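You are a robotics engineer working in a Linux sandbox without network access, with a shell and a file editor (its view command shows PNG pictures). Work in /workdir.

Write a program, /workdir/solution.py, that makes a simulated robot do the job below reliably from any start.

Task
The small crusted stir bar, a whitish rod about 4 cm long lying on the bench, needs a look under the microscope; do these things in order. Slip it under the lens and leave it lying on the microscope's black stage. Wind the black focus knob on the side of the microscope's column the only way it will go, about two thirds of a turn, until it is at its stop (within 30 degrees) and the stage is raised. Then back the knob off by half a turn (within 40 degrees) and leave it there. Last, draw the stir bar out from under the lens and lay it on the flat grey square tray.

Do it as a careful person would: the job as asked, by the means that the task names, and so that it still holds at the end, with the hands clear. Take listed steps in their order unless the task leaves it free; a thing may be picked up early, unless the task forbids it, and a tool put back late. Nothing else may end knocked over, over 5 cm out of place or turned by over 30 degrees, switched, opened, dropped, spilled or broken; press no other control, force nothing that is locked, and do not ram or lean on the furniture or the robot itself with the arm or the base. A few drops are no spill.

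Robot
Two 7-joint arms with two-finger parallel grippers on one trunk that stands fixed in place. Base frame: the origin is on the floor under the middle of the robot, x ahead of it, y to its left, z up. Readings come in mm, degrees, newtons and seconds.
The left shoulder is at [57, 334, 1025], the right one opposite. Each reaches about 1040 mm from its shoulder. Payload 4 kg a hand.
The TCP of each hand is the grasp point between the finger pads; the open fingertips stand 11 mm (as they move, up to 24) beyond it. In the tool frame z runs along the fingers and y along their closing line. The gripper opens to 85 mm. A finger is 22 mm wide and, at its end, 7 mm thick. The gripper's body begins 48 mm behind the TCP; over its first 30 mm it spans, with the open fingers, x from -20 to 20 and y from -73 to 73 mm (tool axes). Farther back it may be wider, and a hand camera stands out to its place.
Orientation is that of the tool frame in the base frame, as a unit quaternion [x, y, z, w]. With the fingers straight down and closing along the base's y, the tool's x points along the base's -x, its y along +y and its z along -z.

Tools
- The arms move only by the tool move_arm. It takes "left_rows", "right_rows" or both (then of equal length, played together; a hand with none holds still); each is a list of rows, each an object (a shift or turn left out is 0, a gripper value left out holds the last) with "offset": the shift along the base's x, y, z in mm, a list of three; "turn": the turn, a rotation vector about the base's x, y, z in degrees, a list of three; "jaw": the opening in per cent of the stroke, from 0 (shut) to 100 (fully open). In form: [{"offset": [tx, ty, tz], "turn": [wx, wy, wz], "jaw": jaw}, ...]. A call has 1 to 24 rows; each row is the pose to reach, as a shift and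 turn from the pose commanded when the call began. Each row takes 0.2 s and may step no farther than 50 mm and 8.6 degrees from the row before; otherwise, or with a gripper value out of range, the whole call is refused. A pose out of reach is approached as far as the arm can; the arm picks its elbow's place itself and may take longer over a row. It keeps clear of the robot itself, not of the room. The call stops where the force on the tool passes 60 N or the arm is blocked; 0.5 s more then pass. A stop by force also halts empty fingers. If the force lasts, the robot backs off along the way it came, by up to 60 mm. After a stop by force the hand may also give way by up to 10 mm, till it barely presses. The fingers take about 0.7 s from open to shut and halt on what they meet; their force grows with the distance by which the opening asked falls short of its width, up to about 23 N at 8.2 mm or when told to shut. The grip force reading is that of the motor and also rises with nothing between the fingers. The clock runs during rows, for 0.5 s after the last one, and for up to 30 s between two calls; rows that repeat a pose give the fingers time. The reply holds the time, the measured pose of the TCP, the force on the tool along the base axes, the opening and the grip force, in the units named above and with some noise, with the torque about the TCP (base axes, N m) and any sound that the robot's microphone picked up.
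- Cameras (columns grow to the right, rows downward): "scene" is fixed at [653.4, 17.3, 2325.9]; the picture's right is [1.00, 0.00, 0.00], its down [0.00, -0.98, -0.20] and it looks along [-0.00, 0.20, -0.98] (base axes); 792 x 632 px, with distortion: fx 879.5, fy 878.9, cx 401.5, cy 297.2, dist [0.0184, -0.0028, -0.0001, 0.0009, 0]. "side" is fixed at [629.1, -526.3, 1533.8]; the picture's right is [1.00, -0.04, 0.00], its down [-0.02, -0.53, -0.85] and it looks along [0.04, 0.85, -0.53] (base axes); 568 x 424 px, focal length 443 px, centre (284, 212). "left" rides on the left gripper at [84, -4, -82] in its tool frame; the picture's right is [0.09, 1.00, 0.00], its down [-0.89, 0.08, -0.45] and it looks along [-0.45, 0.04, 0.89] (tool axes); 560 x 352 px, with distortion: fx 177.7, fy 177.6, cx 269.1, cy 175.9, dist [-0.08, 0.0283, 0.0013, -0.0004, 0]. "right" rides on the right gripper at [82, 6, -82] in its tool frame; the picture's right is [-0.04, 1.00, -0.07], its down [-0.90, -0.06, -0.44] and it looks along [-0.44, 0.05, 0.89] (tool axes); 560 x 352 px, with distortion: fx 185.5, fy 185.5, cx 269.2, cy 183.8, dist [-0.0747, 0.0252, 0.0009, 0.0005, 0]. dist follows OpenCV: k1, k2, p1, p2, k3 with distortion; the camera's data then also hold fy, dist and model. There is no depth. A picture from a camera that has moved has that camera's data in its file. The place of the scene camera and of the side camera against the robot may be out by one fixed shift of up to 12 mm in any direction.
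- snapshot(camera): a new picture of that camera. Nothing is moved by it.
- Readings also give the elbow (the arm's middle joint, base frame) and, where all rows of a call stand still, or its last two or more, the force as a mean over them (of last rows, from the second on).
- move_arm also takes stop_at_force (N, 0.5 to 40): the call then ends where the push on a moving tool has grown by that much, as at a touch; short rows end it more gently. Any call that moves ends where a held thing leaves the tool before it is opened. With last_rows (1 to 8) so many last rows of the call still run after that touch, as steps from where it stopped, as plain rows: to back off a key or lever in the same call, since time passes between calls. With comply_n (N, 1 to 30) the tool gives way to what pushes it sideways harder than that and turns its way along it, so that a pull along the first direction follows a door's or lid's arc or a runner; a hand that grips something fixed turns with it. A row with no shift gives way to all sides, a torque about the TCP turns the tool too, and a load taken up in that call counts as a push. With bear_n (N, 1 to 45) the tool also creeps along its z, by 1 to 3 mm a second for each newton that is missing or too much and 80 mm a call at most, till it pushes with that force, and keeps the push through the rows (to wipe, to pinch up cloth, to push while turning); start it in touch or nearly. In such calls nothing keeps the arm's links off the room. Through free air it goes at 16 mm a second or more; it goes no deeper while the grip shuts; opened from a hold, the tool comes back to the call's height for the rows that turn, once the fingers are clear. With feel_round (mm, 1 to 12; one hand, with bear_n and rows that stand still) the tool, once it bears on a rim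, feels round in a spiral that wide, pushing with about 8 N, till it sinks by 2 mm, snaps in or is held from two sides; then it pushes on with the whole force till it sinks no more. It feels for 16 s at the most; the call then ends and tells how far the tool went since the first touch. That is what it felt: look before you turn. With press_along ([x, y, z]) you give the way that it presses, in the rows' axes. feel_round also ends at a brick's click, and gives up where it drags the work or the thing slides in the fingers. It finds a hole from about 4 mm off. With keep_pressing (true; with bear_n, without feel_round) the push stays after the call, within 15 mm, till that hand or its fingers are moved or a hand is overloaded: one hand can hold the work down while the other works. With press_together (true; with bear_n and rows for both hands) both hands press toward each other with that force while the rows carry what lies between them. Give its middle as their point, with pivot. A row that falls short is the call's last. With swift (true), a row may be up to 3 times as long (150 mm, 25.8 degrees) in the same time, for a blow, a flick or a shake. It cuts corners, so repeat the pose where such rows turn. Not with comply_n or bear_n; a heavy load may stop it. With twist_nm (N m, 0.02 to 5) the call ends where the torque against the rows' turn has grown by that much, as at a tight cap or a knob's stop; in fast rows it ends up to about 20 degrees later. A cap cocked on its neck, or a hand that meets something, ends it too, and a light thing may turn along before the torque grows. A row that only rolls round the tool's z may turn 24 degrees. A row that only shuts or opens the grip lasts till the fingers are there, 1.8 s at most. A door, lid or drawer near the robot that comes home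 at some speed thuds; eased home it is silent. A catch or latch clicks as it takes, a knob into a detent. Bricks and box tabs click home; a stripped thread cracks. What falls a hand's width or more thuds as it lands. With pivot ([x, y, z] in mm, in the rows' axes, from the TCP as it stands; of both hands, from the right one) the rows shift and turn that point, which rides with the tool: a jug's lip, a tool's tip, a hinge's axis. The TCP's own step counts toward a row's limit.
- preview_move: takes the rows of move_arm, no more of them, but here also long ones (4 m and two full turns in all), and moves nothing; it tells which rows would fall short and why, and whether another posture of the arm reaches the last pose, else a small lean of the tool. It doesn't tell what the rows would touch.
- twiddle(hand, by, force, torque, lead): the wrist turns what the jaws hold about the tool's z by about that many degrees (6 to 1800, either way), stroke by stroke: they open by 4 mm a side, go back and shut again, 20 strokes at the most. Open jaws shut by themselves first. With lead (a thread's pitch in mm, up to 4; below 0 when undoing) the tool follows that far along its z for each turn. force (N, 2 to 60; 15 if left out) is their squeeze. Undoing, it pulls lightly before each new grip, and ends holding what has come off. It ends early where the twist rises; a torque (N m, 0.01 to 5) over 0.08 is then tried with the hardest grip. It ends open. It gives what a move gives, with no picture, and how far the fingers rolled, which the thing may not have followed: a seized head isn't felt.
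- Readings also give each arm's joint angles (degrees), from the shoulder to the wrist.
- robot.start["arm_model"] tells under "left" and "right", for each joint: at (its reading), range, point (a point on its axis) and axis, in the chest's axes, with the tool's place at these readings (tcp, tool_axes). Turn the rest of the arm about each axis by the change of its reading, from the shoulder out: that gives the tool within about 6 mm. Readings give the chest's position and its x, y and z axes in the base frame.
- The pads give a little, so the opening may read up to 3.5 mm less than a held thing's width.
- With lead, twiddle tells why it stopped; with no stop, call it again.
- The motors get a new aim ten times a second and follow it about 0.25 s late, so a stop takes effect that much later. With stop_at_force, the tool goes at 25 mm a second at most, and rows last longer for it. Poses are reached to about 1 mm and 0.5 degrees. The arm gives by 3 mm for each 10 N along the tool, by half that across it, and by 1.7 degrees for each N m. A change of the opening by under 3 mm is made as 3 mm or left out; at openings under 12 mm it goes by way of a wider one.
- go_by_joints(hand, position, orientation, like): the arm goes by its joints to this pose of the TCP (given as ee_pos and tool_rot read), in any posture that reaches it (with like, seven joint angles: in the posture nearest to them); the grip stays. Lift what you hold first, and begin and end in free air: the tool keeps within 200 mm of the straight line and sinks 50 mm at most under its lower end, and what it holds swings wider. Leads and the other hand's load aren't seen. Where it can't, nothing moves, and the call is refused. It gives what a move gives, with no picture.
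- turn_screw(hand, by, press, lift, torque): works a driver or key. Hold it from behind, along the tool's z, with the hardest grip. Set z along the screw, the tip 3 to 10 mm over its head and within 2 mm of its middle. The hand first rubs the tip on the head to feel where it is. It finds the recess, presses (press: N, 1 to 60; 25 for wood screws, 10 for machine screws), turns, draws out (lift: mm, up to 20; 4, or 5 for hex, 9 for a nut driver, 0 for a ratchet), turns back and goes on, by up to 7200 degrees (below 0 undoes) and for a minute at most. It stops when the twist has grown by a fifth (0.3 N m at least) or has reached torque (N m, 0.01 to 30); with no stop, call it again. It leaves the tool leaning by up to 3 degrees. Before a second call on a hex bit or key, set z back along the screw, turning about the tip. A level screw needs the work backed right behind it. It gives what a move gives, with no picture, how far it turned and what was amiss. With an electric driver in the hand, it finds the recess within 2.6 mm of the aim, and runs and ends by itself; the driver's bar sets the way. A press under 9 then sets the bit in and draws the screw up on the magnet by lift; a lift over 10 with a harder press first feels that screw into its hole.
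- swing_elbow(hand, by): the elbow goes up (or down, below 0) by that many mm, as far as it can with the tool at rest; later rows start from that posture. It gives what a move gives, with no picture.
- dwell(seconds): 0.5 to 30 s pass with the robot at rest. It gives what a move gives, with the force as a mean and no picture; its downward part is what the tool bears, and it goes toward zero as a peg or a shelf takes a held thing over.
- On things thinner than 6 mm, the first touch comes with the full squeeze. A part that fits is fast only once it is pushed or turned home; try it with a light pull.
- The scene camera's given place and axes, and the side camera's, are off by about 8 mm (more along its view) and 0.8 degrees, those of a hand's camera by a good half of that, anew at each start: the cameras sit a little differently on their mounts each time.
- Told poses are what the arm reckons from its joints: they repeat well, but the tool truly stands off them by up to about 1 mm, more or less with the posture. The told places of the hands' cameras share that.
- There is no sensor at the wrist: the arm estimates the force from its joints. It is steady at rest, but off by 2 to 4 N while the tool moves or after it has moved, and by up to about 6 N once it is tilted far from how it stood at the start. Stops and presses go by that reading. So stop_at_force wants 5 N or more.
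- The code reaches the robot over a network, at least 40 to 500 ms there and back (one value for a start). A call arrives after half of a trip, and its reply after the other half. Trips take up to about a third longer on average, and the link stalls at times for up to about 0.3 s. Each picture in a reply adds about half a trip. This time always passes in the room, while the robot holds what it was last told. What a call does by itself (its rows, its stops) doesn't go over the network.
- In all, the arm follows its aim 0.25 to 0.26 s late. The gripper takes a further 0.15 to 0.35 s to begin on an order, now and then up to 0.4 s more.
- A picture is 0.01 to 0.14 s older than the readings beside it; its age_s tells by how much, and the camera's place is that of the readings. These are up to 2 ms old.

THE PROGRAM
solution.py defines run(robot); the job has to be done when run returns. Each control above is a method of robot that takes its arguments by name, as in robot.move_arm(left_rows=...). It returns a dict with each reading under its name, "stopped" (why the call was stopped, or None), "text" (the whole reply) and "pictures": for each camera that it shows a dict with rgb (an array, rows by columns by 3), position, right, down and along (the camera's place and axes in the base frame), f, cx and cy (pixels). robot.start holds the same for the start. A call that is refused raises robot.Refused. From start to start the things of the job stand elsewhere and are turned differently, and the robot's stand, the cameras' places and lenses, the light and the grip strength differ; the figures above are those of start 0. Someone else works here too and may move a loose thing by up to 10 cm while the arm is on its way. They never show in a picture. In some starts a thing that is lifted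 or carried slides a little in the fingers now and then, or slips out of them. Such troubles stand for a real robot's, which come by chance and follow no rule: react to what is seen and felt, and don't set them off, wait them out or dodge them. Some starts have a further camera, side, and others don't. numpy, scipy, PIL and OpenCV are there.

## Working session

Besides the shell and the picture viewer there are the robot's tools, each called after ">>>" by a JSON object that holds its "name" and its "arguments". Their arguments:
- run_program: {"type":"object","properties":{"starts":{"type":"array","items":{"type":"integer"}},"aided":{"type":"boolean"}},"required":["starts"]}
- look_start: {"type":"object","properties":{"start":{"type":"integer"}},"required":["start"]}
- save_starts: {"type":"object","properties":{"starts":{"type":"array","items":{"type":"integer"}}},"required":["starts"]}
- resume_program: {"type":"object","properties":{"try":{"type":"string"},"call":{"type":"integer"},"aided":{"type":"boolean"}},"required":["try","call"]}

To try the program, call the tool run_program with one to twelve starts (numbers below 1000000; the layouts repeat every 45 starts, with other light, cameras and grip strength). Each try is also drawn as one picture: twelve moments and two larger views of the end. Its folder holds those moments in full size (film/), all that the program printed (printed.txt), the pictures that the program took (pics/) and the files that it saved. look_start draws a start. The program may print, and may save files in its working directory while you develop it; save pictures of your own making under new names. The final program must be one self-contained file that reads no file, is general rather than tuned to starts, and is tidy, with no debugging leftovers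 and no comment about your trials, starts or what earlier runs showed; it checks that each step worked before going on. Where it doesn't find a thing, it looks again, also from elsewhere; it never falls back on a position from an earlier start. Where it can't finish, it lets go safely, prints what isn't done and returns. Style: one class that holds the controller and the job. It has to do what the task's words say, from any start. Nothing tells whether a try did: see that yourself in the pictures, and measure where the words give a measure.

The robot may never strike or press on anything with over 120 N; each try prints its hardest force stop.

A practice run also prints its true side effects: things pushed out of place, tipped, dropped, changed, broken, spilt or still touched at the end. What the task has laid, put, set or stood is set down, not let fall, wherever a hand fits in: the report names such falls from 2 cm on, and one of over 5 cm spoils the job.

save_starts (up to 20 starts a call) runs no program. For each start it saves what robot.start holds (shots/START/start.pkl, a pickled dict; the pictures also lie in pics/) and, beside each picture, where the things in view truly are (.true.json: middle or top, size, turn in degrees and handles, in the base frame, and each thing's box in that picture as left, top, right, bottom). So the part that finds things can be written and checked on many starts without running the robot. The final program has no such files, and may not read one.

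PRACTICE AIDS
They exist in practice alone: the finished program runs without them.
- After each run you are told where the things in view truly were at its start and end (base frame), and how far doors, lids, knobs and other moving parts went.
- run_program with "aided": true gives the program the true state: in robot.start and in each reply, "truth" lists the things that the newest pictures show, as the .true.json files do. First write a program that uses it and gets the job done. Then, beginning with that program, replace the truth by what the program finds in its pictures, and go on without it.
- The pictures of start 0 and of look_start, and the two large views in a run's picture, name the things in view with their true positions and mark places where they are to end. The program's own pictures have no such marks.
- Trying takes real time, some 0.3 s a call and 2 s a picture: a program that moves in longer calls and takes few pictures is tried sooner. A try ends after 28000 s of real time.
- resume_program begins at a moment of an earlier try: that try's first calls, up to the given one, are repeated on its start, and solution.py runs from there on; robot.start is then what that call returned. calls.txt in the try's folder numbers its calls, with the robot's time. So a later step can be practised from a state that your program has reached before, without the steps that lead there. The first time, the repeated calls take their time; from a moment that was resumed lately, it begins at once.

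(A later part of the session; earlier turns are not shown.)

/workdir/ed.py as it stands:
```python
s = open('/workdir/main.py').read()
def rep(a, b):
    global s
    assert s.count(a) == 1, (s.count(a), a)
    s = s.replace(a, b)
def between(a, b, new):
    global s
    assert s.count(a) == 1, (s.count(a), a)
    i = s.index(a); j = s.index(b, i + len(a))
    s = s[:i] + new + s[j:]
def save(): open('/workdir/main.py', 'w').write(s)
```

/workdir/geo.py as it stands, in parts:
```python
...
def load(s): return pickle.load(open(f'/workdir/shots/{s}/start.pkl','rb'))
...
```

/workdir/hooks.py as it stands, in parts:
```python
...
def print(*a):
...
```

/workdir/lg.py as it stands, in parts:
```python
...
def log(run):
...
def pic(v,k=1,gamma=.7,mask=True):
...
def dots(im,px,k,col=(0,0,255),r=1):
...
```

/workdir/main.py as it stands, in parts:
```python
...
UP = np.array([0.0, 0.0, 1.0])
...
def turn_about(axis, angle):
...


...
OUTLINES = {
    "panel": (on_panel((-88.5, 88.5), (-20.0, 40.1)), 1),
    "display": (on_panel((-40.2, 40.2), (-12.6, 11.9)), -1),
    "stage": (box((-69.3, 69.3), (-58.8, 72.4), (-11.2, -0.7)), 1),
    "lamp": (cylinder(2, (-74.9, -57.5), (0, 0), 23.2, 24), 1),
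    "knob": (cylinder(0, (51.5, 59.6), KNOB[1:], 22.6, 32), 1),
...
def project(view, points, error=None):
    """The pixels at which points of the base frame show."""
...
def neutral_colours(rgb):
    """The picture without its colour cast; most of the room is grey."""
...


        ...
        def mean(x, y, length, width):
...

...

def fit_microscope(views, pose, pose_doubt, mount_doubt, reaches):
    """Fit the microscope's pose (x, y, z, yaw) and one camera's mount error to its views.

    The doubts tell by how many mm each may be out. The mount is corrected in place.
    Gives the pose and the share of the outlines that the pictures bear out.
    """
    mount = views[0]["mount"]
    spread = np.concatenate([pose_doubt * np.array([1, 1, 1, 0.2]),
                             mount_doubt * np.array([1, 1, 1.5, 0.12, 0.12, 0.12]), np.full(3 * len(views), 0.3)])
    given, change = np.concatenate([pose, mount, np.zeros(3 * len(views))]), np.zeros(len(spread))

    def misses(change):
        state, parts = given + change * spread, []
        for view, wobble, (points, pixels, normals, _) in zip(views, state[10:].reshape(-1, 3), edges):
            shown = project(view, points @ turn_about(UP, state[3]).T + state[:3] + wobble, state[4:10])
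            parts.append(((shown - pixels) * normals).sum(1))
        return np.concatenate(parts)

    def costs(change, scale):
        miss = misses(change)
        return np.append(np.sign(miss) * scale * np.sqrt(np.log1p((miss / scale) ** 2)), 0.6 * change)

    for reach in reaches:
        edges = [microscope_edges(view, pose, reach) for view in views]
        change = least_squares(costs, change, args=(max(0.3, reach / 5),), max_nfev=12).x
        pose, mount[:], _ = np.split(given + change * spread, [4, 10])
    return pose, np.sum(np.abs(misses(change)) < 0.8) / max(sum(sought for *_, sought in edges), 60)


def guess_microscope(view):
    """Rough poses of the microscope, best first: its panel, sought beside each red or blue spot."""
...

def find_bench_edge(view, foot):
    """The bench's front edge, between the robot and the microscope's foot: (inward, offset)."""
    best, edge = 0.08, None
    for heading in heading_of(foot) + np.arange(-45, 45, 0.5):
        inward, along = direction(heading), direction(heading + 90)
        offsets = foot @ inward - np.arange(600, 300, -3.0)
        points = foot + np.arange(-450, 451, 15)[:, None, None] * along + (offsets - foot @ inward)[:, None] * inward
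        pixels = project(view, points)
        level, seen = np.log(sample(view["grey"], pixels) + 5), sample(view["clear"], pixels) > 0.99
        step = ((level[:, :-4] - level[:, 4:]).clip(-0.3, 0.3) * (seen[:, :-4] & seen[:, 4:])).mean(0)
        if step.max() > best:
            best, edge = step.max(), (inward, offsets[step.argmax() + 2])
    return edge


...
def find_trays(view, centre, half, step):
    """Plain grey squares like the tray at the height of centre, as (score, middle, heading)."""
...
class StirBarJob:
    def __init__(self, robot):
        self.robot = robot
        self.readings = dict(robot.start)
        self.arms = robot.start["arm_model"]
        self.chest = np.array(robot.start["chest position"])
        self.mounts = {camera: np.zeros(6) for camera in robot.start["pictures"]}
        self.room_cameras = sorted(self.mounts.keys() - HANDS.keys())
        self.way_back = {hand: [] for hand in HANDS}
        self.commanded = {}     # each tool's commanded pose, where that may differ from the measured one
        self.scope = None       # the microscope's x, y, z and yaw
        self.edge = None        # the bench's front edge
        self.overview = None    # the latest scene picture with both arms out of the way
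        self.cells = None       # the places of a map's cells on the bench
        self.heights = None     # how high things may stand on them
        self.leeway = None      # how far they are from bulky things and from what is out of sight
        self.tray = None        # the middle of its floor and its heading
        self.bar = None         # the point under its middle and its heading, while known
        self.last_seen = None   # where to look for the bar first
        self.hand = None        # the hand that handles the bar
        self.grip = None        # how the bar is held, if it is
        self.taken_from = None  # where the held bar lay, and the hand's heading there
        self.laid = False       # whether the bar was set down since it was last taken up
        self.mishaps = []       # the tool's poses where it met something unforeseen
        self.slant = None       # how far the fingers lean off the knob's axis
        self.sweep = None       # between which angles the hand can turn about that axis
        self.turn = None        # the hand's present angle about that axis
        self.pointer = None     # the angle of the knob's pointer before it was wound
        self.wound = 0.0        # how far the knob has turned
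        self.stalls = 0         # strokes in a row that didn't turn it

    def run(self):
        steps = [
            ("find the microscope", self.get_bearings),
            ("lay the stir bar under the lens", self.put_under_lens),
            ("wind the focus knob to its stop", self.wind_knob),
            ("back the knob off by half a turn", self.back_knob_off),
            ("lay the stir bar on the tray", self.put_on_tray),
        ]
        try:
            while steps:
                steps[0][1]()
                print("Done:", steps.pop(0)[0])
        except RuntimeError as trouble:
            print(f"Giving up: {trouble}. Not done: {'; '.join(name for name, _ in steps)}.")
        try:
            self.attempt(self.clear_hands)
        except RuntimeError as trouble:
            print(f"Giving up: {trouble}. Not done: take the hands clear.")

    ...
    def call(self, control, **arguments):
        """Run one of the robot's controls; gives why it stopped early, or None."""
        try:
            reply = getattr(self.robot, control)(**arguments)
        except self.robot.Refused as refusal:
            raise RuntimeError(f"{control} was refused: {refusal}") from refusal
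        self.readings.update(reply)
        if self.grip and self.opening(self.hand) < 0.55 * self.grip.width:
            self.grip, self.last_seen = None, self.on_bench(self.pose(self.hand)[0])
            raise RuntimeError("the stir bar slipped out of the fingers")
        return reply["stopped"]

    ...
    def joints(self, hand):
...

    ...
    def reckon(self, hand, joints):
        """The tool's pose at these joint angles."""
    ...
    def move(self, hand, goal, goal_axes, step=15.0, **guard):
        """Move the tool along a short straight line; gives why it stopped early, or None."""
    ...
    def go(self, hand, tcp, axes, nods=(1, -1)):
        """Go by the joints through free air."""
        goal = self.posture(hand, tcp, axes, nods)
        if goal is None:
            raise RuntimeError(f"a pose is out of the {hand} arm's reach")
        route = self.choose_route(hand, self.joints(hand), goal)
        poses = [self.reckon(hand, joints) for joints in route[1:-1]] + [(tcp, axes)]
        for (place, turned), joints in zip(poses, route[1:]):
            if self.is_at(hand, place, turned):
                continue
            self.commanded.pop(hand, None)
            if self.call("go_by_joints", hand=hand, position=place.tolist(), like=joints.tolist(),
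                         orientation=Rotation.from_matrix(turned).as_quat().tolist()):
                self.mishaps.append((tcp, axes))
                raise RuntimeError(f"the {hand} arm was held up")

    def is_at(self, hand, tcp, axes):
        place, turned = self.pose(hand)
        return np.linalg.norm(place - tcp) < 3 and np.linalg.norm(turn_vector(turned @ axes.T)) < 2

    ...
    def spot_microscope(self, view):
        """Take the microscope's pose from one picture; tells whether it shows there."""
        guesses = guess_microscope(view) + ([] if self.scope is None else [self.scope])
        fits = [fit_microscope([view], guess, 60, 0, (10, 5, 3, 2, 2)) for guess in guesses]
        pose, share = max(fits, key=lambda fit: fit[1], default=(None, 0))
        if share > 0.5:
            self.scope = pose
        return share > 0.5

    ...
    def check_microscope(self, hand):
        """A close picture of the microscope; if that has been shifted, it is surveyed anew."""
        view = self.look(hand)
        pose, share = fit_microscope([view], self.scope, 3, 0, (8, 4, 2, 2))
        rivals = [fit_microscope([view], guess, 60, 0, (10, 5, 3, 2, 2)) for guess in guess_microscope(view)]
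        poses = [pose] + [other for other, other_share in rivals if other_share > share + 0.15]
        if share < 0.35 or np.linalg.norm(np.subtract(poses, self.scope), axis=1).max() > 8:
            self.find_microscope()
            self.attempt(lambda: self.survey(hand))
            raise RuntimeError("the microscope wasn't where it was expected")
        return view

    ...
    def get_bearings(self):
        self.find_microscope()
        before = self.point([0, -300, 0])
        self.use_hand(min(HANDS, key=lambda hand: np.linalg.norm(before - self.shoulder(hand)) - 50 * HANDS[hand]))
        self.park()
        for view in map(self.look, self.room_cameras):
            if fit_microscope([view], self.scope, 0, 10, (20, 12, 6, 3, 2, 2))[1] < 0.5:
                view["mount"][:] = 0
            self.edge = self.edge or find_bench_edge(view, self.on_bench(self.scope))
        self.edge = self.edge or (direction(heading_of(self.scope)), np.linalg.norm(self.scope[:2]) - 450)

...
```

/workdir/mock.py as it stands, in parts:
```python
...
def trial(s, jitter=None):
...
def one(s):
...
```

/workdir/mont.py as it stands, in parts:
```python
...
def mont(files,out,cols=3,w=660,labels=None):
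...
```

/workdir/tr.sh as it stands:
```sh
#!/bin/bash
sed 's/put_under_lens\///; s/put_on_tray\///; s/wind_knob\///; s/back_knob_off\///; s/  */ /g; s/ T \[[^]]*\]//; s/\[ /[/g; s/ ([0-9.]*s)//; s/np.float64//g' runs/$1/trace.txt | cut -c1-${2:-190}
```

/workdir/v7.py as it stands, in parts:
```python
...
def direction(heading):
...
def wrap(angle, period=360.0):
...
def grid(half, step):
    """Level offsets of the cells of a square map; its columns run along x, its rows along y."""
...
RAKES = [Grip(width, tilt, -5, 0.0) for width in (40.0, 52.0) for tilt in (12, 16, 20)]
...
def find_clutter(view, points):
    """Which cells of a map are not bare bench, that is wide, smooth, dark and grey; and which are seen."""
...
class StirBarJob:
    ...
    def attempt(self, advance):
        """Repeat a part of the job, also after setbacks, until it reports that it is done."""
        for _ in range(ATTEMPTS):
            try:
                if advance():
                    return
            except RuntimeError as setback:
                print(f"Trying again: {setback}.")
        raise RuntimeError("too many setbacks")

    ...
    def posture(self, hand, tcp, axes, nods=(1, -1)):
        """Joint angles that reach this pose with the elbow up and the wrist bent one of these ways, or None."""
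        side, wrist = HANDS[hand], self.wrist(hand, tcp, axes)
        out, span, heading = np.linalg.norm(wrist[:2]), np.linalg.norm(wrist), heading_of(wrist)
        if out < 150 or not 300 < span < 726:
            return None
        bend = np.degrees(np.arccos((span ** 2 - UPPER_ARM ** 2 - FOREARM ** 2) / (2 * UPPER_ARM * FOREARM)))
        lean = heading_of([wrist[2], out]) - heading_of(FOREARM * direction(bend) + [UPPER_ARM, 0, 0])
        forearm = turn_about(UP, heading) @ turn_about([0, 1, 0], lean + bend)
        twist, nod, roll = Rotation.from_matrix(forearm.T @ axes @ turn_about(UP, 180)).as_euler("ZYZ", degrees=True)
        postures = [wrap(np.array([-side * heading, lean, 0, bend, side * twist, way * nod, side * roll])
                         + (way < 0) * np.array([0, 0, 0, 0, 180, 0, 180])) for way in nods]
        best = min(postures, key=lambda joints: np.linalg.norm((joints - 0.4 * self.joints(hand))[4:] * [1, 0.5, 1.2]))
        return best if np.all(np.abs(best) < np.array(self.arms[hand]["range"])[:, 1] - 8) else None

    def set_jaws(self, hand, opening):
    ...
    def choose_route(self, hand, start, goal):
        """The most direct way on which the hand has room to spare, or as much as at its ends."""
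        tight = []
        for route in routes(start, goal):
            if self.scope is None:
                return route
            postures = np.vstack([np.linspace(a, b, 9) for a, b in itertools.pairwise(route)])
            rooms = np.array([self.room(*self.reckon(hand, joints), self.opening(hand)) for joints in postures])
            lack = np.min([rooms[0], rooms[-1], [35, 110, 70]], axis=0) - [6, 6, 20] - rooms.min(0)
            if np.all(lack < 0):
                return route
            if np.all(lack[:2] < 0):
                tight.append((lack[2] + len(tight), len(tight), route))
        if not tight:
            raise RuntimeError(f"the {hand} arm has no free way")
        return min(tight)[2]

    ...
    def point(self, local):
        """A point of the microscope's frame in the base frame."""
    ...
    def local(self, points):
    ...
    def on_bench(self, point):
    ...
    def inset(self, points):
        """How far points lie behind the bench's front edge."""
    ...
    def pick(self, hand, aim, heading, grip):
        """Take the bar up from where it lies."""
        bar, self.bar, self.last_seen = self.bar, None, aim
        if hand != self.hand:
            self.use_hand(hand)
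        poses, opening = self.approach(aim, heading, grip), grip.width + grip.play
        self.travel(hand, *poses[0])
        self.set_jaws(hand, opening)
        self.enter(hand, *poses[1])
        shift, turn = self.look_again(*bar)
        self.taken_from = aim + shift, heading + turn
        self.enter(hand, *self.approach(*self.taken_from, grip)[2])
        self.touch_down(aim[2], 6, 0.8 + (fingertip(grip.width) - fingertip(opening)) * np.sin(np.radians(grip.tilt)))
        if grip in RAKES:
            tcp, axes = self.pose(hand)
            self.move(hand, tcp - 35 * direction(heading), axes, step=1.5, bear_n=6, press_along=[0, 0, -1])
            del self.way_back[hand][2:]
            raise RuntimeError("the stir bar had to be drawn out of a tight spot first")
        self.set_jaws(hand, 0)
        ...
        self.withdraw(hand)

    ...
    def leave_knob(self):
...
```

View /workdir/my/v.png

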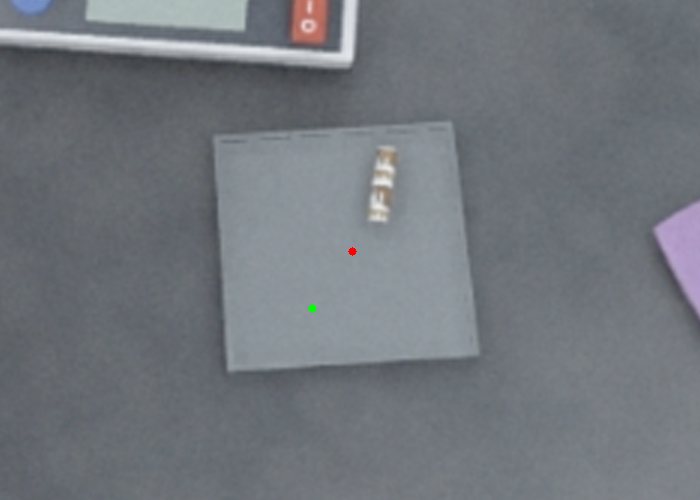

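```bash
cd /workdir
./tr.sh 022_start261 | grep -m1 -B40 "Done: find" | grep "fit_micro\|look" | uniq | cut -c1-130; for f in runs/0{18,19,22}_*/trace.txt; do grep -A1 "get_bearings$" $f | grep -o "share .* (" | sed 's/  */ /g; s/share //; s/mount//; s/(//' | awk '$1<0.85{printf "%s %s\n", "'${f:5:12}'", $0}'; done
```

```text
 look 0 scene get_bearings/find_microscope/vantages
 fit_microscope 1 [893.9 93.7 997.3 -107.9] share 0.83 mount [0. 0. 0. 0. 0. 0.]
 look 1 left get_bearings/use_hand/survey
 fit_microscope 1 [864.6 106.9 989.5 -108.5] share 0.90 mount [0. 0. 0. 0. 0. 0.]
 fit_microscope 1 [900.4 95.2 989.1 -111.7] share 0.17 mount [0. 0. 0. 0. 0. 0.]
 look 2 left get_bearings/use_hand/survey
 look 3 left get_bearings/use_hand/survey
 look 4 left get_bearings/use_hand/survey
 fit_microscope 4 [869.8 112.6 986.5 -108.7] share 0.93 mount [-3.8 -0.7 4.4 -0.1 -0.6 0.2]
 look 5 scene get_bearings
 fit_microscope 1 [869.8 112.6 986.5 -108.7] share 0.29 mount [-5.1 -14.4 20. -0.1 -0.3 0.5]
 look 6 side get_bearings
 fit_microscope 1 [869.8 112.6 986.5 -108.7] share 0.82 mount [1.6 3.4 8.4 0.7 0. -0.4]
018_start187 0.79  [ 1.5 1.2 5.3 -0.2 -0.3 0.4] 
018_start210 0.82  [-3.6 5.4 7.2 0. -0.3 0.3] 
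018_start213 0.81  [-4.1 10.8 -0.5 0.3 -0. 0.1] 
019_start226 0.83  [ 8.3 5. -7. 0.8 -0.5 0.1] 
019_start228 0.81  [13.9 8.8 1.1 0.3 -0.5 0.2] 
019_start241 0.78  [ 8.6 2.8 16.7 0.3 0.4 0. ] 
019_start243 0.83  [10.4 9.4 4.7 0.7 -0.2 -0.1] 
022_start249 0.81  [ 1.8 1.6 8.8 0.3 -0.5 0.1] 
022_start257 0.00  [0. 0. 0. 0. 0. 0.] 
022_start260 0.82  [ 8.6 9.8 -3.1 0.1 -0.7 -0.5] 
022_start261 0.29  [ -5.1 -14.4 20. -0.1 -0.3 0.5] 
022_start261 0.82  [ 1.6 3.4 8.4 0.7 0. -0.4] 
022_start264 0.83  [ 2.4 7.3 -9. -0.7 -0.1 -0.1] 
022_start267 0.82  [ 1.5 -0.8 11.4 0.2 0.3 -0.5] 
```

>>> {"name": "resume_program", "arguments": {"try": "022_start251", "call": 72}}

```text
start 251: the program crashed; ended at 166 s after 0 calls; force stops 0; side effects: crusted bar is still touched; crusted bar doesn't lie flat; picture: runs/023_start251/film.png
truly, at the start (base frame, mm): crusted stir bar middle [723.0, 218.0, 852.0], turned -86.0 degrees; microscope stage top [929.0, -34.0, 978.0], turned -117.0 degrees; microscope focus knob middle [997.0, -128.0, 998.0], turned to -0.0 degrees (shut 0.0, open 240.0); slide tray top [621.0, -65.0, 852.0], turned 12.0 degrees; purple lens cloth middle [587.0, -228.0, 851.0], its own corners [[530.0, -295.0, 853.0], [648.0, -283.0, 851.0], [642.0, -165.0, 853.0], [524.0, -177.0, 851.0]], 100% lying open; slide tray middle [621.0, -65.0, 851.0], turned 12.0 degrees
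truly, at the end (base frame, mm): crusted stir bar middle [850.0, 189.0, 1022.0], turned -140.0 degrees; microscope stage top [929.0, -34.0, 978.0], turned -117.0 degrees; microscope focus knob middle [997.0, -128.0, 998.0], turned to -0.0 degrees (shut 0.0, open 240.0); slide tray top [621.0, -65.0, 852.0], turned 12.0 degrees; agar plate middle [816.0, 221.0, 887.0], turned 97.0 degrees; agar plate middle [819.0, 220.0, 871.0], turned 60.0 degrees; microscope capture key middle [866.0, 74.0, 883.0], slid to -0.0 (shut 0.0, open 2.0); agar plate middle [817.0, 222.0, 856.0], turned 23.0 degrees; agar plate middle [985.0, 304.0, 917.0], turned 91.0 degrees; agar plate middle [988.0, 304.0, 902.0], turned 54.0 degrees; agar plate middle [986.0, 302.0, 886.0], turned 17.0 degrees; microscope stage carriage middle [941.0, -41.0, 967.0], slid to -0.0 (shut 0.0, open 4.0); agar plate middle [987.0, 305.0, 871.0], turned -20.0 degrees; microscope middle [938.0, -39.0, 1078.0], turned -117.0 degrees; agar plate middle [986.0, 303.0, 856.0], turned -57.0 degrees; microscope power switch middle [802.0, -50.0, 884.0], turned to -10.0 degrees (shut -10.0, open 10.0)
truly, parts that move: microscope focus knob turns from 0 (shut) to 240 (open) degrees: -0 at the start, -0 to -0 on the way, -0 at the end; electroporator voltage dial turns from 0 (shut) to 240 (open) degrees: 0 at the start, 0 to 0 on the way, 0 at the end; electroporator pulse key slides from 0 (shut) to 2 (open) mm: -0 at the start, -0 to -0 on the way, -0 at the end; microscope capture key slides from 0 (shut) to 2 (open) mm: -0 at the start, -0 to -0 on the way, -0 at the end; microscope power switch turns from -10 (shut) to 10 (open) degrees: -10 at the start, -10 to -10 on the way, -10 at the end; microscope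 stage carriage slides from 0 (shut) to 4 (open) mm: -0 at the start, -0 to -0 on the way, -0 at the end; colony counter power switch turns from -10 (shut) to 10 (open) degrees: -10 at the start, -10 to -10 on the way, -10 at the end
Traceback (most recent call last):
  File "solution.py", line 1366, in run
    EXPERIMENT(job) if 'EXPERIMENT' in globals() else job.run()
    ~~~~~~~~~~^^^^^
  File "solution.py", line 1374, in EXPERIMENT
    goal = job.posture(h, tcp, A); q0 = job.joints(h); print(q0, goal, tcp)
                                                       ~~~~~^^^^^^^^^^^^^^^
  File "solution.py", line 1313, in print
    if a[0] != 'Done:' or 'tray' in a[1] and 'lay' in a[1]: _print(*a)
       ^^^^^^^^^^^^^^^
ValueError: The truth value of an array with more than one element is ambiguous. Use a.any() or a.all()
```

```bash
cd /workdir && export OMP_NUM_THREADS=1 && sed -i 's/; print(q0/; _print(q0/' x3.py && cat main.py hooks.py x3.py > solution.py; ./tr.sh 022_start257 | grep -m1 -B40 "Done: find" | grep "fit_micro\|look" | uniq | cut -c1-110; python - <<'E'
from lg import *
L=log('022_start257');e=[e for e in L if e['tag']=='get_bearings']
ims=[]
for x in e:
    v=x['view'];im=pic(v,1);s=x['scope']
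    dots(im,project(v,np.vstack([c for c,_ in OUTLINES.values()])@turn_about(UP,s[3]).T+s[:3]),1);ims.append(im)
mont(ims,'my/v.png',2,560,[x['cam'] for x in e])
E
```

```text
 look 0 scene get_bearings/find_microscope/vantages
 fit_microscope 1 [885.4 22.5 984.3 -117.7] share 0.89 mount [0. 0. 0. 0. 0. 0.]
 fit_microscope 1 [842.6 449.8 1047.4 -164.9] share 0.13 mount [0. 0. 0. 0. 0. 0.]
 look 1 left get_bearings/use_hand/survey
 fit_microscope 1 [860.4 27.9 981.3 -117.3] share 0.89 mount [0. 0. 0. 0. 0. 0.]
 fit_microscope 1 [898.3 9.3 962.1 -123. ] share 0.23 mount [0. 0. 0. 0. 0. 0.]
 look 2 left get_bearings/use_hand/survey
 look 3 left get_bearings/use_hand/survey
 look 4 left get_bearings/use_hand/survey
 fit_microscope 4 [869.5 25.2 980.5 -117.3] share 0.92 mount [-0.1 -6. 6.5 0.2 -0.2 0. ]
 look 5 scene get_bearings
 fit_microscope 1 [869.5 25.2 980.5 -117.3] share 0.95 mount [-4.1 -3.6 7.4 0.5 -0.2 -0.3]
 look 6 side get_bearings
 fit_microscope 1 [869.5 25.2 980.5 -117.3] share 0.00 mount [0. 0. 0. 0. 0. 0.]
```

View /workdir/my/v.png

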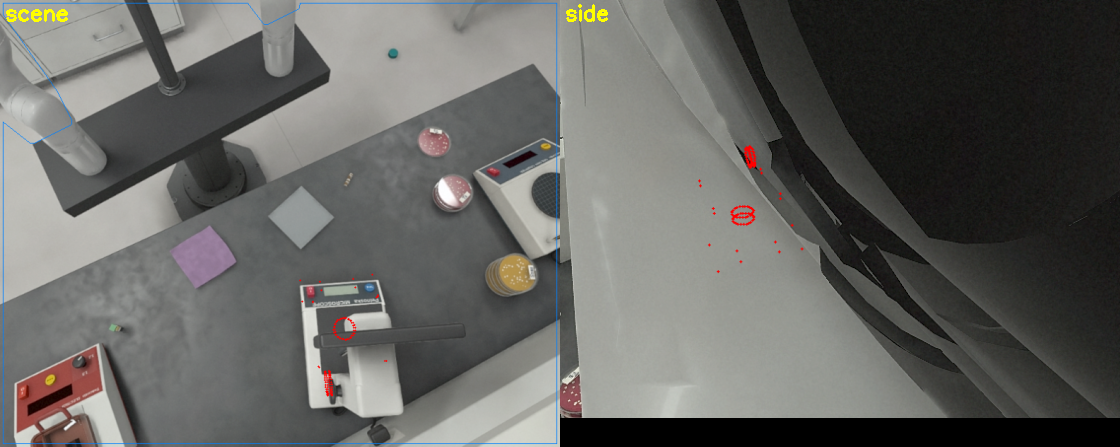

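>>> {"name": "resume_program", "arguments": {"try": "022_start251", "call": 72}}

```text
start 251: the program ran to its end; ended at 174 s after 5 calls; force stops 0; side effects: crusted bar is still touched; picture: runs/024_start251/film.png
truly, at the start (base frame, mm): crusted stir bar middle [723.0, 218.0, 852.0], turned -86.0 degrees; microscope stage top [929.0, -34.0, 978.0], turned -117.0 degrees; microscope focus knob middle [997.0, -128.0, 998.0], turned to -0.0 degrees (shut 0.0, open 240.0); slide tray top [621.0, -65.0, 852.0], turned 12.0 degrees; purple lens cloth middle [587.0, -228.0, 851.0], its own corners [[530.0, -295.0, 853.0], [648.0, -283.0, 851.0], [642.0, -165.0, 853.0], [524.0, -177.0, 851.0]], 100% lying open; slide tray middle [621.0, -65.0, 851.0], turned 12.0 degrees
truly, at the end (base frame, mm): crusted stir bar middle [817.0, -22.0, 1007.0], turned 174.0 degrees; microscope stage top [929.0, -34.0, 978.0], turned -117.0 degrees; microscope focus knob middle [997.0, -128.0, 998.0], turned to -0.0 degrees (shut 0.0, open 240.0); slide tray top [621.0, -65.0, 852.0], turned 12.0 degrees; microscope power switch middle [802.0, -50.0, 884.0], turned to -10.0 degrees (shut -10.0, open 10.0); microscope stage carriage middle [941.0, -41.0, 967.0], slid to -0.0 (shut 0.0, open 4.0); microscope middle [938.0, -39.0, 1078.0], turned -117.0 degrees; microscope capture key middle [866.0, 74.0, 883.0], slid to -0.0 (shut 0.0, open 2.0); slide tray middle [621.0, -65.0, 851.0], turned 12.0 degrees; agar plate middle [816.0, 221.0, 887.0], turned 97.0 degrees; agar plate middle [819.0, 220.0, 871.0], turned 60.0 degrees; agar plate middle [817.0, 222.0, 856.0], turned 23.0 degrees; microscope plug middle [1116.0, -98.0, 998.0],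 turned -95.0 degrees; microscope cord middle [1087.0, -98.0, 880.0]; purple lens cloth middle [587.0, -228.0, 851.0], its own corners [[530.0, -295.0, 853.0], [648.0, -283.0, 851.0], [642.0, -165.0, 853.0], [524.0, -177.0, 851.0]], 100% lying open; agar plate middle [985.0, 304.0, 917.0], turned 91.0 degrees
truly, parts that move: microscope focus knob turns from 0 (shut) to 240 (open) degrees: -0 at the start, -0 to -0 on the way, -0 at the end; microscope capture key slides from 0 (shut) to 2 (open) mm: -0 at the start, -0 to -0 on the way, -0 at the end; microscope stage carriage slides from 0 (shut) to 4 (open) mm: -0 at the start, -0 to -0 on the way, -0 at the end; microscope power switch turns from -10 (shut) to 10 (open) degrees: -10 at the start, -10 to -10 on the way, -10 at the end
[ 28.7  55.8  -0.6  54.6 -81.1  12.2  83.7] [ 36.   45.7   0.   72.6 -99.8 -37.   79.2] [ 799.3  -19.9 1024.2]
goal it found no way there; nothing moved
0.9 ok [ 34.4  46.7  -1.7  70.7 -97.2 -32.8  79.6] None
goal ok [ 35.2  45.7  -1.3  72.7 -98.9 -37.3  78.9] None
goal up ok [  33.9   43.8   -3.6   70.5 -102.6  -39.2   85.1] None
goal ok [ 35.   45.6  -1.7  72.8 -98.6 -37.5  78.8] None
```

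```bash
cd /workdir && export OMP_NUM_THREADS=1 OPENBLAS_NUM_THREADS=1 && python - <<'E'
from ed import *
rep('''def fit_microscope(views, pose, pose_doubt, mount_doubt, reaches):
    """Fit the microscope's pose (x, y, z, yaw) and one camera's mount error to its views.

    The doubts tell by how many mm each may be out. The mount is corrected in place.
    Gives the pose and the share of the outlines that the pictures bear out.
    """
''','''def fit_microscope(views, pose, pose_doubt, mount_doubt, reaches, apparent=None):
    """Fit the microscope's pose (x, y, z, yaw) and one camera's mount error to its views.

    The doubts tell by how many mm each may be out. The mount is corrected in place.
    The outlines are first sought at the apparent pose, if there is one.
    Gives the pose and the share of the outlines that the pictures bear out.
    """
''')
rep('''    for reach in reaches:
        edges = [microscope_edges''','''    pose = pose if apparent is None else apparent
    for reach in reaches:
        edges = [microscope_edges''')
rep('''def find_bench_edge(view, foot):''','''def locate_microscope(view, expected=None):
    """The microscope's pose as one picture alone shows it, and the share of its outlines seen there."""
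    guesses = guess_microscope(view) + ([] if expected is None else [expected])
    fits = [fit_microscope([view], guess, 60, 0, (10, 5, 3, 2, 2)) for guess in guesses]
    return max(fits, key=lambda fit: fit[1], default=(None, 0.0))


def find_bench_edge(view, foot):''')
rep('''        guesses = guess_microscope(view) + ([] if self.scope is None else [self.scope])
        fits = [fit_microscope([view], guess, 60, 0, (10, 5, 3, 2, 2)) for guess in guesses]
        pose, share = max(fits, key=lambda fit: fit[1], default=(None, 0))
''','''        pose, share = locate_microscope(view, self.scope)
''')
rep('''        rivals = [fit_microscope([view], guess, 60, 0, (10, 5, 3, 2, 2)) for guess in guess_microscope(view)]
        poses = [pose] + [other for other, other_share in rivals if other_share > share + 0.15]
''','''        rival, rival_share = locate_microscope(view)
        poses = [pose, rival] if rival_share > share + 0.15 else [pose]
''')
rep('''            if fit_microscope([view], self.scope, 0, 10, (20, 12, 6, 3, 2, 2))[1] < 0.5:
''','''            apparent, _ = locate_microscope(view, self.scope)
            if fit_microscope([view], self.scope, 0, 10, (4, 4, 3, 2, 2), apparent)[1] < 0.5:
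''')
# refusals
rep('''        try:
            reply = getattr(self.robot, control)(**arguments)
        except self.robot.Refused as refusal:
            raise RuntimeError(f"{control} was refused: {refusal}") from refusal
        self.readings''','''        reply = getattr(self.robot, control)(**arguments)
        self.readings''')
rep('''        self.readings = dict(robot.start)
''','''        self.setbacks = (RuntimeError, robot.Refused)
        self.readings = dict(robot.start)
''')
import ed
ed.s = ed.s.replace('except RuntimeError', 'except self.setbacks')
between('''        poses = [self.reckon(hand, joints) for joints in route[1:-1]] + [(tcp, axes)]
''','''    def is_at(''','''        for joints in route[1:-1]:
            self.go_leg(hand, joints, *self.reckon(hand, joints))
        self.go_leg(hand, goal, tcp, axes)

    def go_leg(self, hand, joints, tcp, axes, splits=3):
        """Go one leg of a route; one that the arm refuses is halved, and in the end made as a straight move."""
        if self.is_at(hand, tcp, axes):
            return
        try:
            self.commanded.pop(hand, None)
            stopped = self.call("go_by_joints", hand=hand, position=tcp.tolist(), like=joints.tolist(),
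                                orientation=Rotation.from_matrix(axes).as_quat().tolist())
        except self.robot.Refused:
            if splits:
                midway = (self.joints(hand) + joints) / 2
                self.go_leg(hand, midway, *self.reckon(hand, midway), splits - 1)
                self.go_leg(hand, joints, tcp, axes, splits - 1)
                return
            stopped = self.move(hand, tcp, axes)
        if stopped:
            self.mishaps.append((tcp, axes))
            raise RuntimeError(f"the {hand} arm was held up")

''')
save()
E
grep -n "setbacks" main.py; grep -n "Refused\|RuntimeError" mock.py; cat > t18.py <<'E'
from lg import *
import glob,json
def errs(v,s,tray):
    out=[]
    for mode in (0,1):
        v['mount']=np.zeros(6)
        if mode: sh=fit_microscope([v],s,0,10,(4,4,3,2,2),locate_microscope(v,s)[0])[1]
        else: sh=fit_microscope([v],s,0,10,(20,12,6,3,2,2))[1]
        T=find_trays(v,tray,110,3.0);out+=[sh,np.linalg.norm(T[0][1]-tray) if T else np.nan]
    return out
R=[]
for n in range(60):
    st=pickle.load(open(f'shots/{n}/start.pkl','rb'));v=dict(st['pictures']['scene'],stage_rise=0.)
    v['colour']=neutral_colours(v['rgb']);v['grey']=v['colour'].mean(2);v['clear']=np.ones(v['grey'].shape,np.float32)
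    T=[]
    for f in glob.glob(f'shots/{n}/**/*.true.json',recursive=True):
        t=json.load(open(f));T+=t.get('things',[]) if isinstance(t,dict) else t
    g=lambda name:next(t for t in T if t['name']==name)
    try: a=g('microscope stage');b=g('slide tray')
    except StopIteration: continue
    pos=lambda t:np.array(t.get('top') or t['centre'],float)
    s=np.append(pos(a),a['yaw']);tray=pos(b);tray[2]=s[2]-126
    R.append([n]+errs(v,s,tray))
R=np.array(R);print(len(R),np.nanmin(R,0),np.nanmean(R,0),np.nanmax(R,0));print(R[(R[:,1]<.7)|(R[:,3]<.7)|(R[:,4]>8)])
e=[e for e in log('022_start261') if e['tag']=='get_bearings'][0];print(errs(e['view'],e['scope'],np.array([637,90,860.])))
E
python t18.py
```

```text
507:        self.setbacks = (RuntimeError, robot.Refused)
548:        except self.setbacks as trouble:
552:        except self.setbacks as trouble:
561:        """Repeat a part of the job, also after setbacks, until it reports that it is done."""
566:            except self.setbacks as setback:
568:        raise RuntimeError("too many setbacks")
1296:            except self.setbacks:
7:    class Refused(Exception): pass
60 [0.   0.79 2.12 0.79 2.12] [29.5   0.94  3.64  0.94  3.64] [59.    1.    8.75  1.    8.75]
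[[51.    0.84  8.75  0.84  8.75]]
[np.float64(0.2907488986784141), np.float64(49.34065261019558), np.float64(0.9555555555555556), np.float64(2.1213203435596424)]
```

```bash
cd /workdir && cp main.py v8.py
cat mock.py; python -c "
import pickle;s=pickle.load(open('shots/0/start.pkl','rb'));print(s['arm_model']['left']['range'])"
```

```text
"""Kinematic stand-in for the robot: checks the planning alone."""
import sys, types, time, pickle, main
from main import *
from geo import load, truth
np.set_printoptions(precision=0, suppress=True, linewidth=200)
class Fake:
    class Refused(Exception): pass
    def __init__(s, st): s.start = st
class Mock(StirBarJob):
    def __init__(self, s, jitter=None):
        st, t = load(s), truth(s)
        super().__init__(Fake(st))
        self.T = np.append(t['microscope stage']['top'], t['microscope stage']['yaw'])
        b = t['crusted stir bar']; self.B = np.array([*b['centre'][:2], self.T[2] - 130]), b['yaw']
        k = t['slide tray']; self.R = np.array([*(k.get('centre') or k['top'])[:2], self.T[2] - 126]), k['yaw']
        self.views = {c: StirBarJob.look(self, c) for c in self.room_cameras}
        for v in self.views.values(): fit_microscope([v], self.T, 0, 10, (20, 12, 6, 3))
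        self.E = find_bench_edge(self.views['scene'], self.T[:3] - 130 * UP)
        self.readings["text"] = ""; self.notes, self.path, self.qmax, self.flips, self.calls, self.width = [], [], np.zeros(7), 0, 0, 0
        if jitter: jitter(self)
    def put(self, h, tcp, axes, q):
        self.readings[h + '_ee_pos'] = tcp; self.readings[h + '_tool_rot'] = Rotation.from_matrix(axes).as_quat(); self.readings[h + '_joint angles'] = q
        if self.scope is not None: self.qmax = np.maximum(self.qmax, np.abs(q))
    def call(self, control, **a):
        if control == 'go_by_joints':
            self.calls += 1
            h = a['hand']; q0, q = self.joints(h), np.array(a['like']); p0 = self.pose(h)[0]; p1 = np.array(a['position'])
            P = np.array([self.reckon(h, x)[0] for x in np.linspace(q0, q, 12)])
            d = p1 - p0; u = ((P - p0) @ d / (d @ d + 1e-9)).clip(0, 1); off = np.linalg.norm(P - p0 - u[:, None] * d, axis=1).max(); sink = min(p0[2], p1[2]) - P[:, 2].min()
            if off > 170 or sink > 40: self.notes.append(f'LEG off {off:.0f} sink {sink:.0f}')
            self.path.append((h, P, self.grip is not None))
            if self.grip and self.inset(P).min() < -10: self.notes.append('overfloor %d' % self.inset(P).min())
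            self.put(h, p1, Rotation.from_quat(a['orientation']).as_matrix(), q)
        if control == 'move_arm':
            h = 'left' if 'left_rows' in a else 'right'; r = a[h + '_rows'][-1]
            if 'jaw' in r: self.readings[h + '_gripper_width'] = max(r['jaw'] * .85, self.width)
            if 'offset' in r:
                p, A = self.pose(h); p = p + r['offset']; A = turn_about(r['turn'], 1) @ A
                q = self.posture(h, p, A); q0 = self.joints(h)
                if q is None: self.notes.append('row unreachable'); q = q0
                alt = q.copy(); alt[[4, 6]] += 180; alt[5] *= -1
                q = min((q0 + wrap(x - q0) for x in (q, alt)), key=lambda x: np.linalg.norm(x - q0))
                self.put(h, p, A, q)
    def go(self, h, tcp, axes, *a):
        q0 = self.joints(h); n = self.calls; self.tests = 0; super().go(h, tcp, axes, *a); q = self.joints(h)
        if abs(q[4] - q0[4]) > 120: self.flips += 1
        if self.tests > 1: self.notes.append('det%d' % self.tests)
    def choose_route(self, h, a, b):
        r = super().choose_route(h, a, b); self.tests = 1 + [x.shape == r.shape and np.allclose(x, r) for x in routes(a, b)].index(True); return r
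    def look(self, c): return self.views.get(c)
    def spot_microscope(self, v): self.scope = self.T; return True
    def spot_tray(self, v): self.tray = self.R; return True
    def spot_bar(self, v, near, half): return self.B if np.linalg.norm(near - self.B[0]) < half else None
    def map_heights(self, views): super().map_heights(list(self.views.values()))
    def touch_down(self, *a): pass
    def check_microscope(self, h): pass
    def look_again(self, *a): return np.zeros(3), 0
    def choose_grip(self, f):
        o = super().choose_grip(f); self.width = o[3].width
        self.notes.append('%s%d(%.0f)' % (o[0][0] + ("E" if o[3].width > 9 else "S"), o[3].tilt, self.awkwardness(*o))); return o
    def lay(self, foot, heading):
        self.notes.append('lay%s(%.0f)' % (self.local(foot)[:2].round().astype(int).tolist(), self.awkwardness(self.hand, foot, heading, self.grip))); self.B = foot, heading + 90 * (self.grip[0] > 9); return super().lay(foot, heading)
    def stroke(self, angle):
        for t in self.sweep: self.follow('right', [self.knob_pose(self.slant, t)])
        raise StopIteration
    def wind_knob(self):
        self.reach_knob(); self.notes.append(f'knob {self.slant} {self.sweep} q{self.joints("right")[4:]}')
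        try: self.stroke(0)
        except StopIteration: pass
    def back_knob_off(self): pass
def trial(s, jitter=None):
    j = Mock(s, jitter); keep = dict(vars(main)); eye = [0]
    main.fit_microscope = lambda *a: (j.T, 1.0)
    main.find_bench_edge = lambda *a: j.E
    main.find_bars = lambda *a: [(1.1, j.B[0] + 4 * UP, j.B[1])]
    main.camera_pose = lambda v, e=None: keep['camera_pose'](v, e) if v else (j.pose(j.hand)[0], None)
    main.print = lambda *a: a[0] != 'Done:' and j.notes.append('!!' + ' '.join(a)[:70])
    try: j.run()
    finally: vars(main).update(keep)
    return j
def one(s):
    t0 = time.process_time(); j = trial(s)
    pickle.dump((j.path, j.T, j.E), open(f'my/path{s}.pkl', 'wb'))
    return f'{s} {j.hand[0]} n{j.calls} f{j.flips} {j.qmax[4:]} ' + ' '.join(j.notes) + ' %.0fs' % (time.process_time() - t0)
if __name__ == '__main__':
    from multiprocessing import Pool
    cv2.setNumThreads(1)
    for r in Pool().imap(one, [int(a) for a in sys.argv[1:]] or range(45)): print(r[:260])
[[-175.0, 175.0], [-126.0, 126.0], [-175.0, 175.0], [2.0, 145.0], [-175.0, 175.0], [-117.0, 117.0], [-175.0, 175.0]]
```

```bash
cd /workdir && export OMP_NUM_THREADS=1 OPENBLAS_NUM_THREADS=1 && python - <<'E'
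from ed import *
rep('''        best = min(postures, key=lambda joints: np.linalg.norm((joints - 0.4 * self.joints(hand))[4:] * [1, 0.5, 1.2]))
        return best if np.all(np.abs(best) < np.array(self.arms[hand]["range"])[:, 1] - 8) else None
''','''        limits, easiest = np.array(self.arms[hand]["range"])[:, 1] - 8, 0.4 * self.joints(hand)
        return min((joints for joints in postures if np.all(np.abs(joints) < limits)), default=None,
                   key=lambda joints: np.linalg.norm((joints - easiest)[4:] * [1, 0.5, 1.2]))
''')
rep('''        if not tight:
            raise''','''        if not tight:
            self.mishaps.append(self.reckon(hand, goal))
            raise''')
save()
E
sed -i 's/    main.find_bench_edge = /    main.locate_microscope = lambda *a: (j.T, 1.0)\n    main.find_bench_edge = /' mock.py
cat > mc.py <<'E'
import mock
from mock import *
class M(Mock):
    def free(self, p):
        l = self.local(p)
        if self.inset(p) < 30 or (np.abs(l[:2] - [0, 9]) < [120, 161]).all() or self.inset(p) > self.inset(self.T[:3]) + 100: return False
        d = np.abs((p - self.R[0]) @ turn_about(UP, self.R[1]))[:2].max()
        if 40 < d < 82: return False
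        t, s = find_clutter(self.views['scene'], p + grid(24, 4)); return d <= 40 or t.mean() < .12
    def get_bearings(self):
        super().get_bearings(); r = self.rng
        for _ in range(30):
            p = self.B[0] + r.uniform(30, 100) * direction(r.uniform(0, 360))
            if self.free(p): self.B = p, r.uniform(0, 180); break
        self.notes.append('B%s' % self.local(self.B[0])[:2].round())
        self.slips = r.integers(0, 2)
    def back_knob_off(self):
        r = self.rng
        while True:
            p = r.uniform(25, 70) * direction(r.uniform(0, 360))
            if abs(p[0]) < 48 and -38 < p[1] < 48: break
        self.B = self.point(p), self.B[1] + r.uniform(-20, 20); self.notes.append('S%s%d' % (p[:2].round(), wrap(self.B[1] - self.T[3] - 90, 180)))
        self.slips = r.integers(0, 2); self.leave_knob()
    def pick(self, hand, aim, heading, grip):
        try: super().pick(hand, aim, heading, grip)
        finally:
            if grip in RAKES: self.B = self.B[0] - 35 * direction(heading), self.B[1]
    def call(self, control, **a):
        super().call(control, **a)
        if control == 'go_by_joints' and self.grip and self.slips and self.rng.random() < .5:
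            for _ in range(20):
                p = self.on_bench(self.path[-1][1][self.rng.integers(12)]) + self.rng.normal(0, 35, 3) * [1, 1, 0]
                if self.free(p):
                    self.slips -= 1; self.B = p, self.rng.uniform(0, 180); self.grip, self.last_seen = None, p; self.notes.append('D%s' % self.local(p)[:2].round())
                    raise RuntimeError('slip')
mock.Mock = M
def one(n):
    def jit(j): j.rng = np.random.default_rng(n); j.slips = 0
    j = trial(n % 45, jit); notes = [x for k, x in enumerate(j.notes) if x not in j.notes[max(k - 6, 0):k] and not x.startswith(('knob', 'det'))]
    bad = sum('!!' in x and 'slip' not in x and 'tight spot' not in x or 'overfloor' in x for x in j.notes)
    return n, bad, any('Giving' in x for x in j.notes), ' '.join(notes).replace('Trying again: ', '').replace('the stir bar had to be drawn out of a tight spot first', 'rake')
if __name__ == '__main__':
    from multiprocessing import Pool
    cv2.setNumThreads(1); N = F = 0
    for n, bad, fail, txt in Pool(2).imap(one, eval(sys.argv[1])):
        N += 1; F += fail
        if bad or len(sys.argv) > 2: print(n, 'FAIL' * fail, txt[:330], flush=True)
    print(N, 'trials', F, 'failed')
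E
timeout 570 python mc.py "range(60)"
```

```text
60 trials 0 failed
```

```bash
cd /workdir && export OMP_NUM_THREADS=1 OPENBLAS_NUM_THREADS=1 && cp main.py v8.py && python mc.py "range(3)" v && time python mc.py "range(60,360)" | tail -30
```

```text
0  B[-129. -146.] lS28(1) lay[0, 0](3) S[-25.  21.]-17 lS21(3) lay[94, -299](0)
1  B[-170. -259.] lS89(0) lay[-100, -270](0) lS28(0) lay[0, 0](3) S[ 45. -26.]8 lay[86, -319](0)
2  B[-148. -280.] lS28(1) lay[0, 0](3) S[ 36. -13.]-13 lay[122, -237](0)
3 trials 0 failed
Still running in the background as job /tmp/bash_jobs.1000/671b869ee60c (pid 7269).
```

```bash
for i in $(seq 56); do [ -f /tmp/bash_jobs.1000/671b869ee60c/rc ] && break; sleep 10; done; cat /tmp/bash_jobs.1000/671b869ee60c/stdout | tail -n +5; cat /tmp/bash_jobs.1000/671b869ee60c/stderr | tail -4
```

```text
108  B[-142. -273.] lS75(0) lay[-100, -230](0) lS28(0) lay[0, 0](3) S[-11.  36.]-2 lS15(3) overfloor -12 lay[160, -321](1)
300 trials 0 failed

real	25m38.950s
user	49m9.418s
sys	1m28.354s
```

```bash
cd /workdir && cat main.py hooks.py > solution.py
```

```text
(no output)
```

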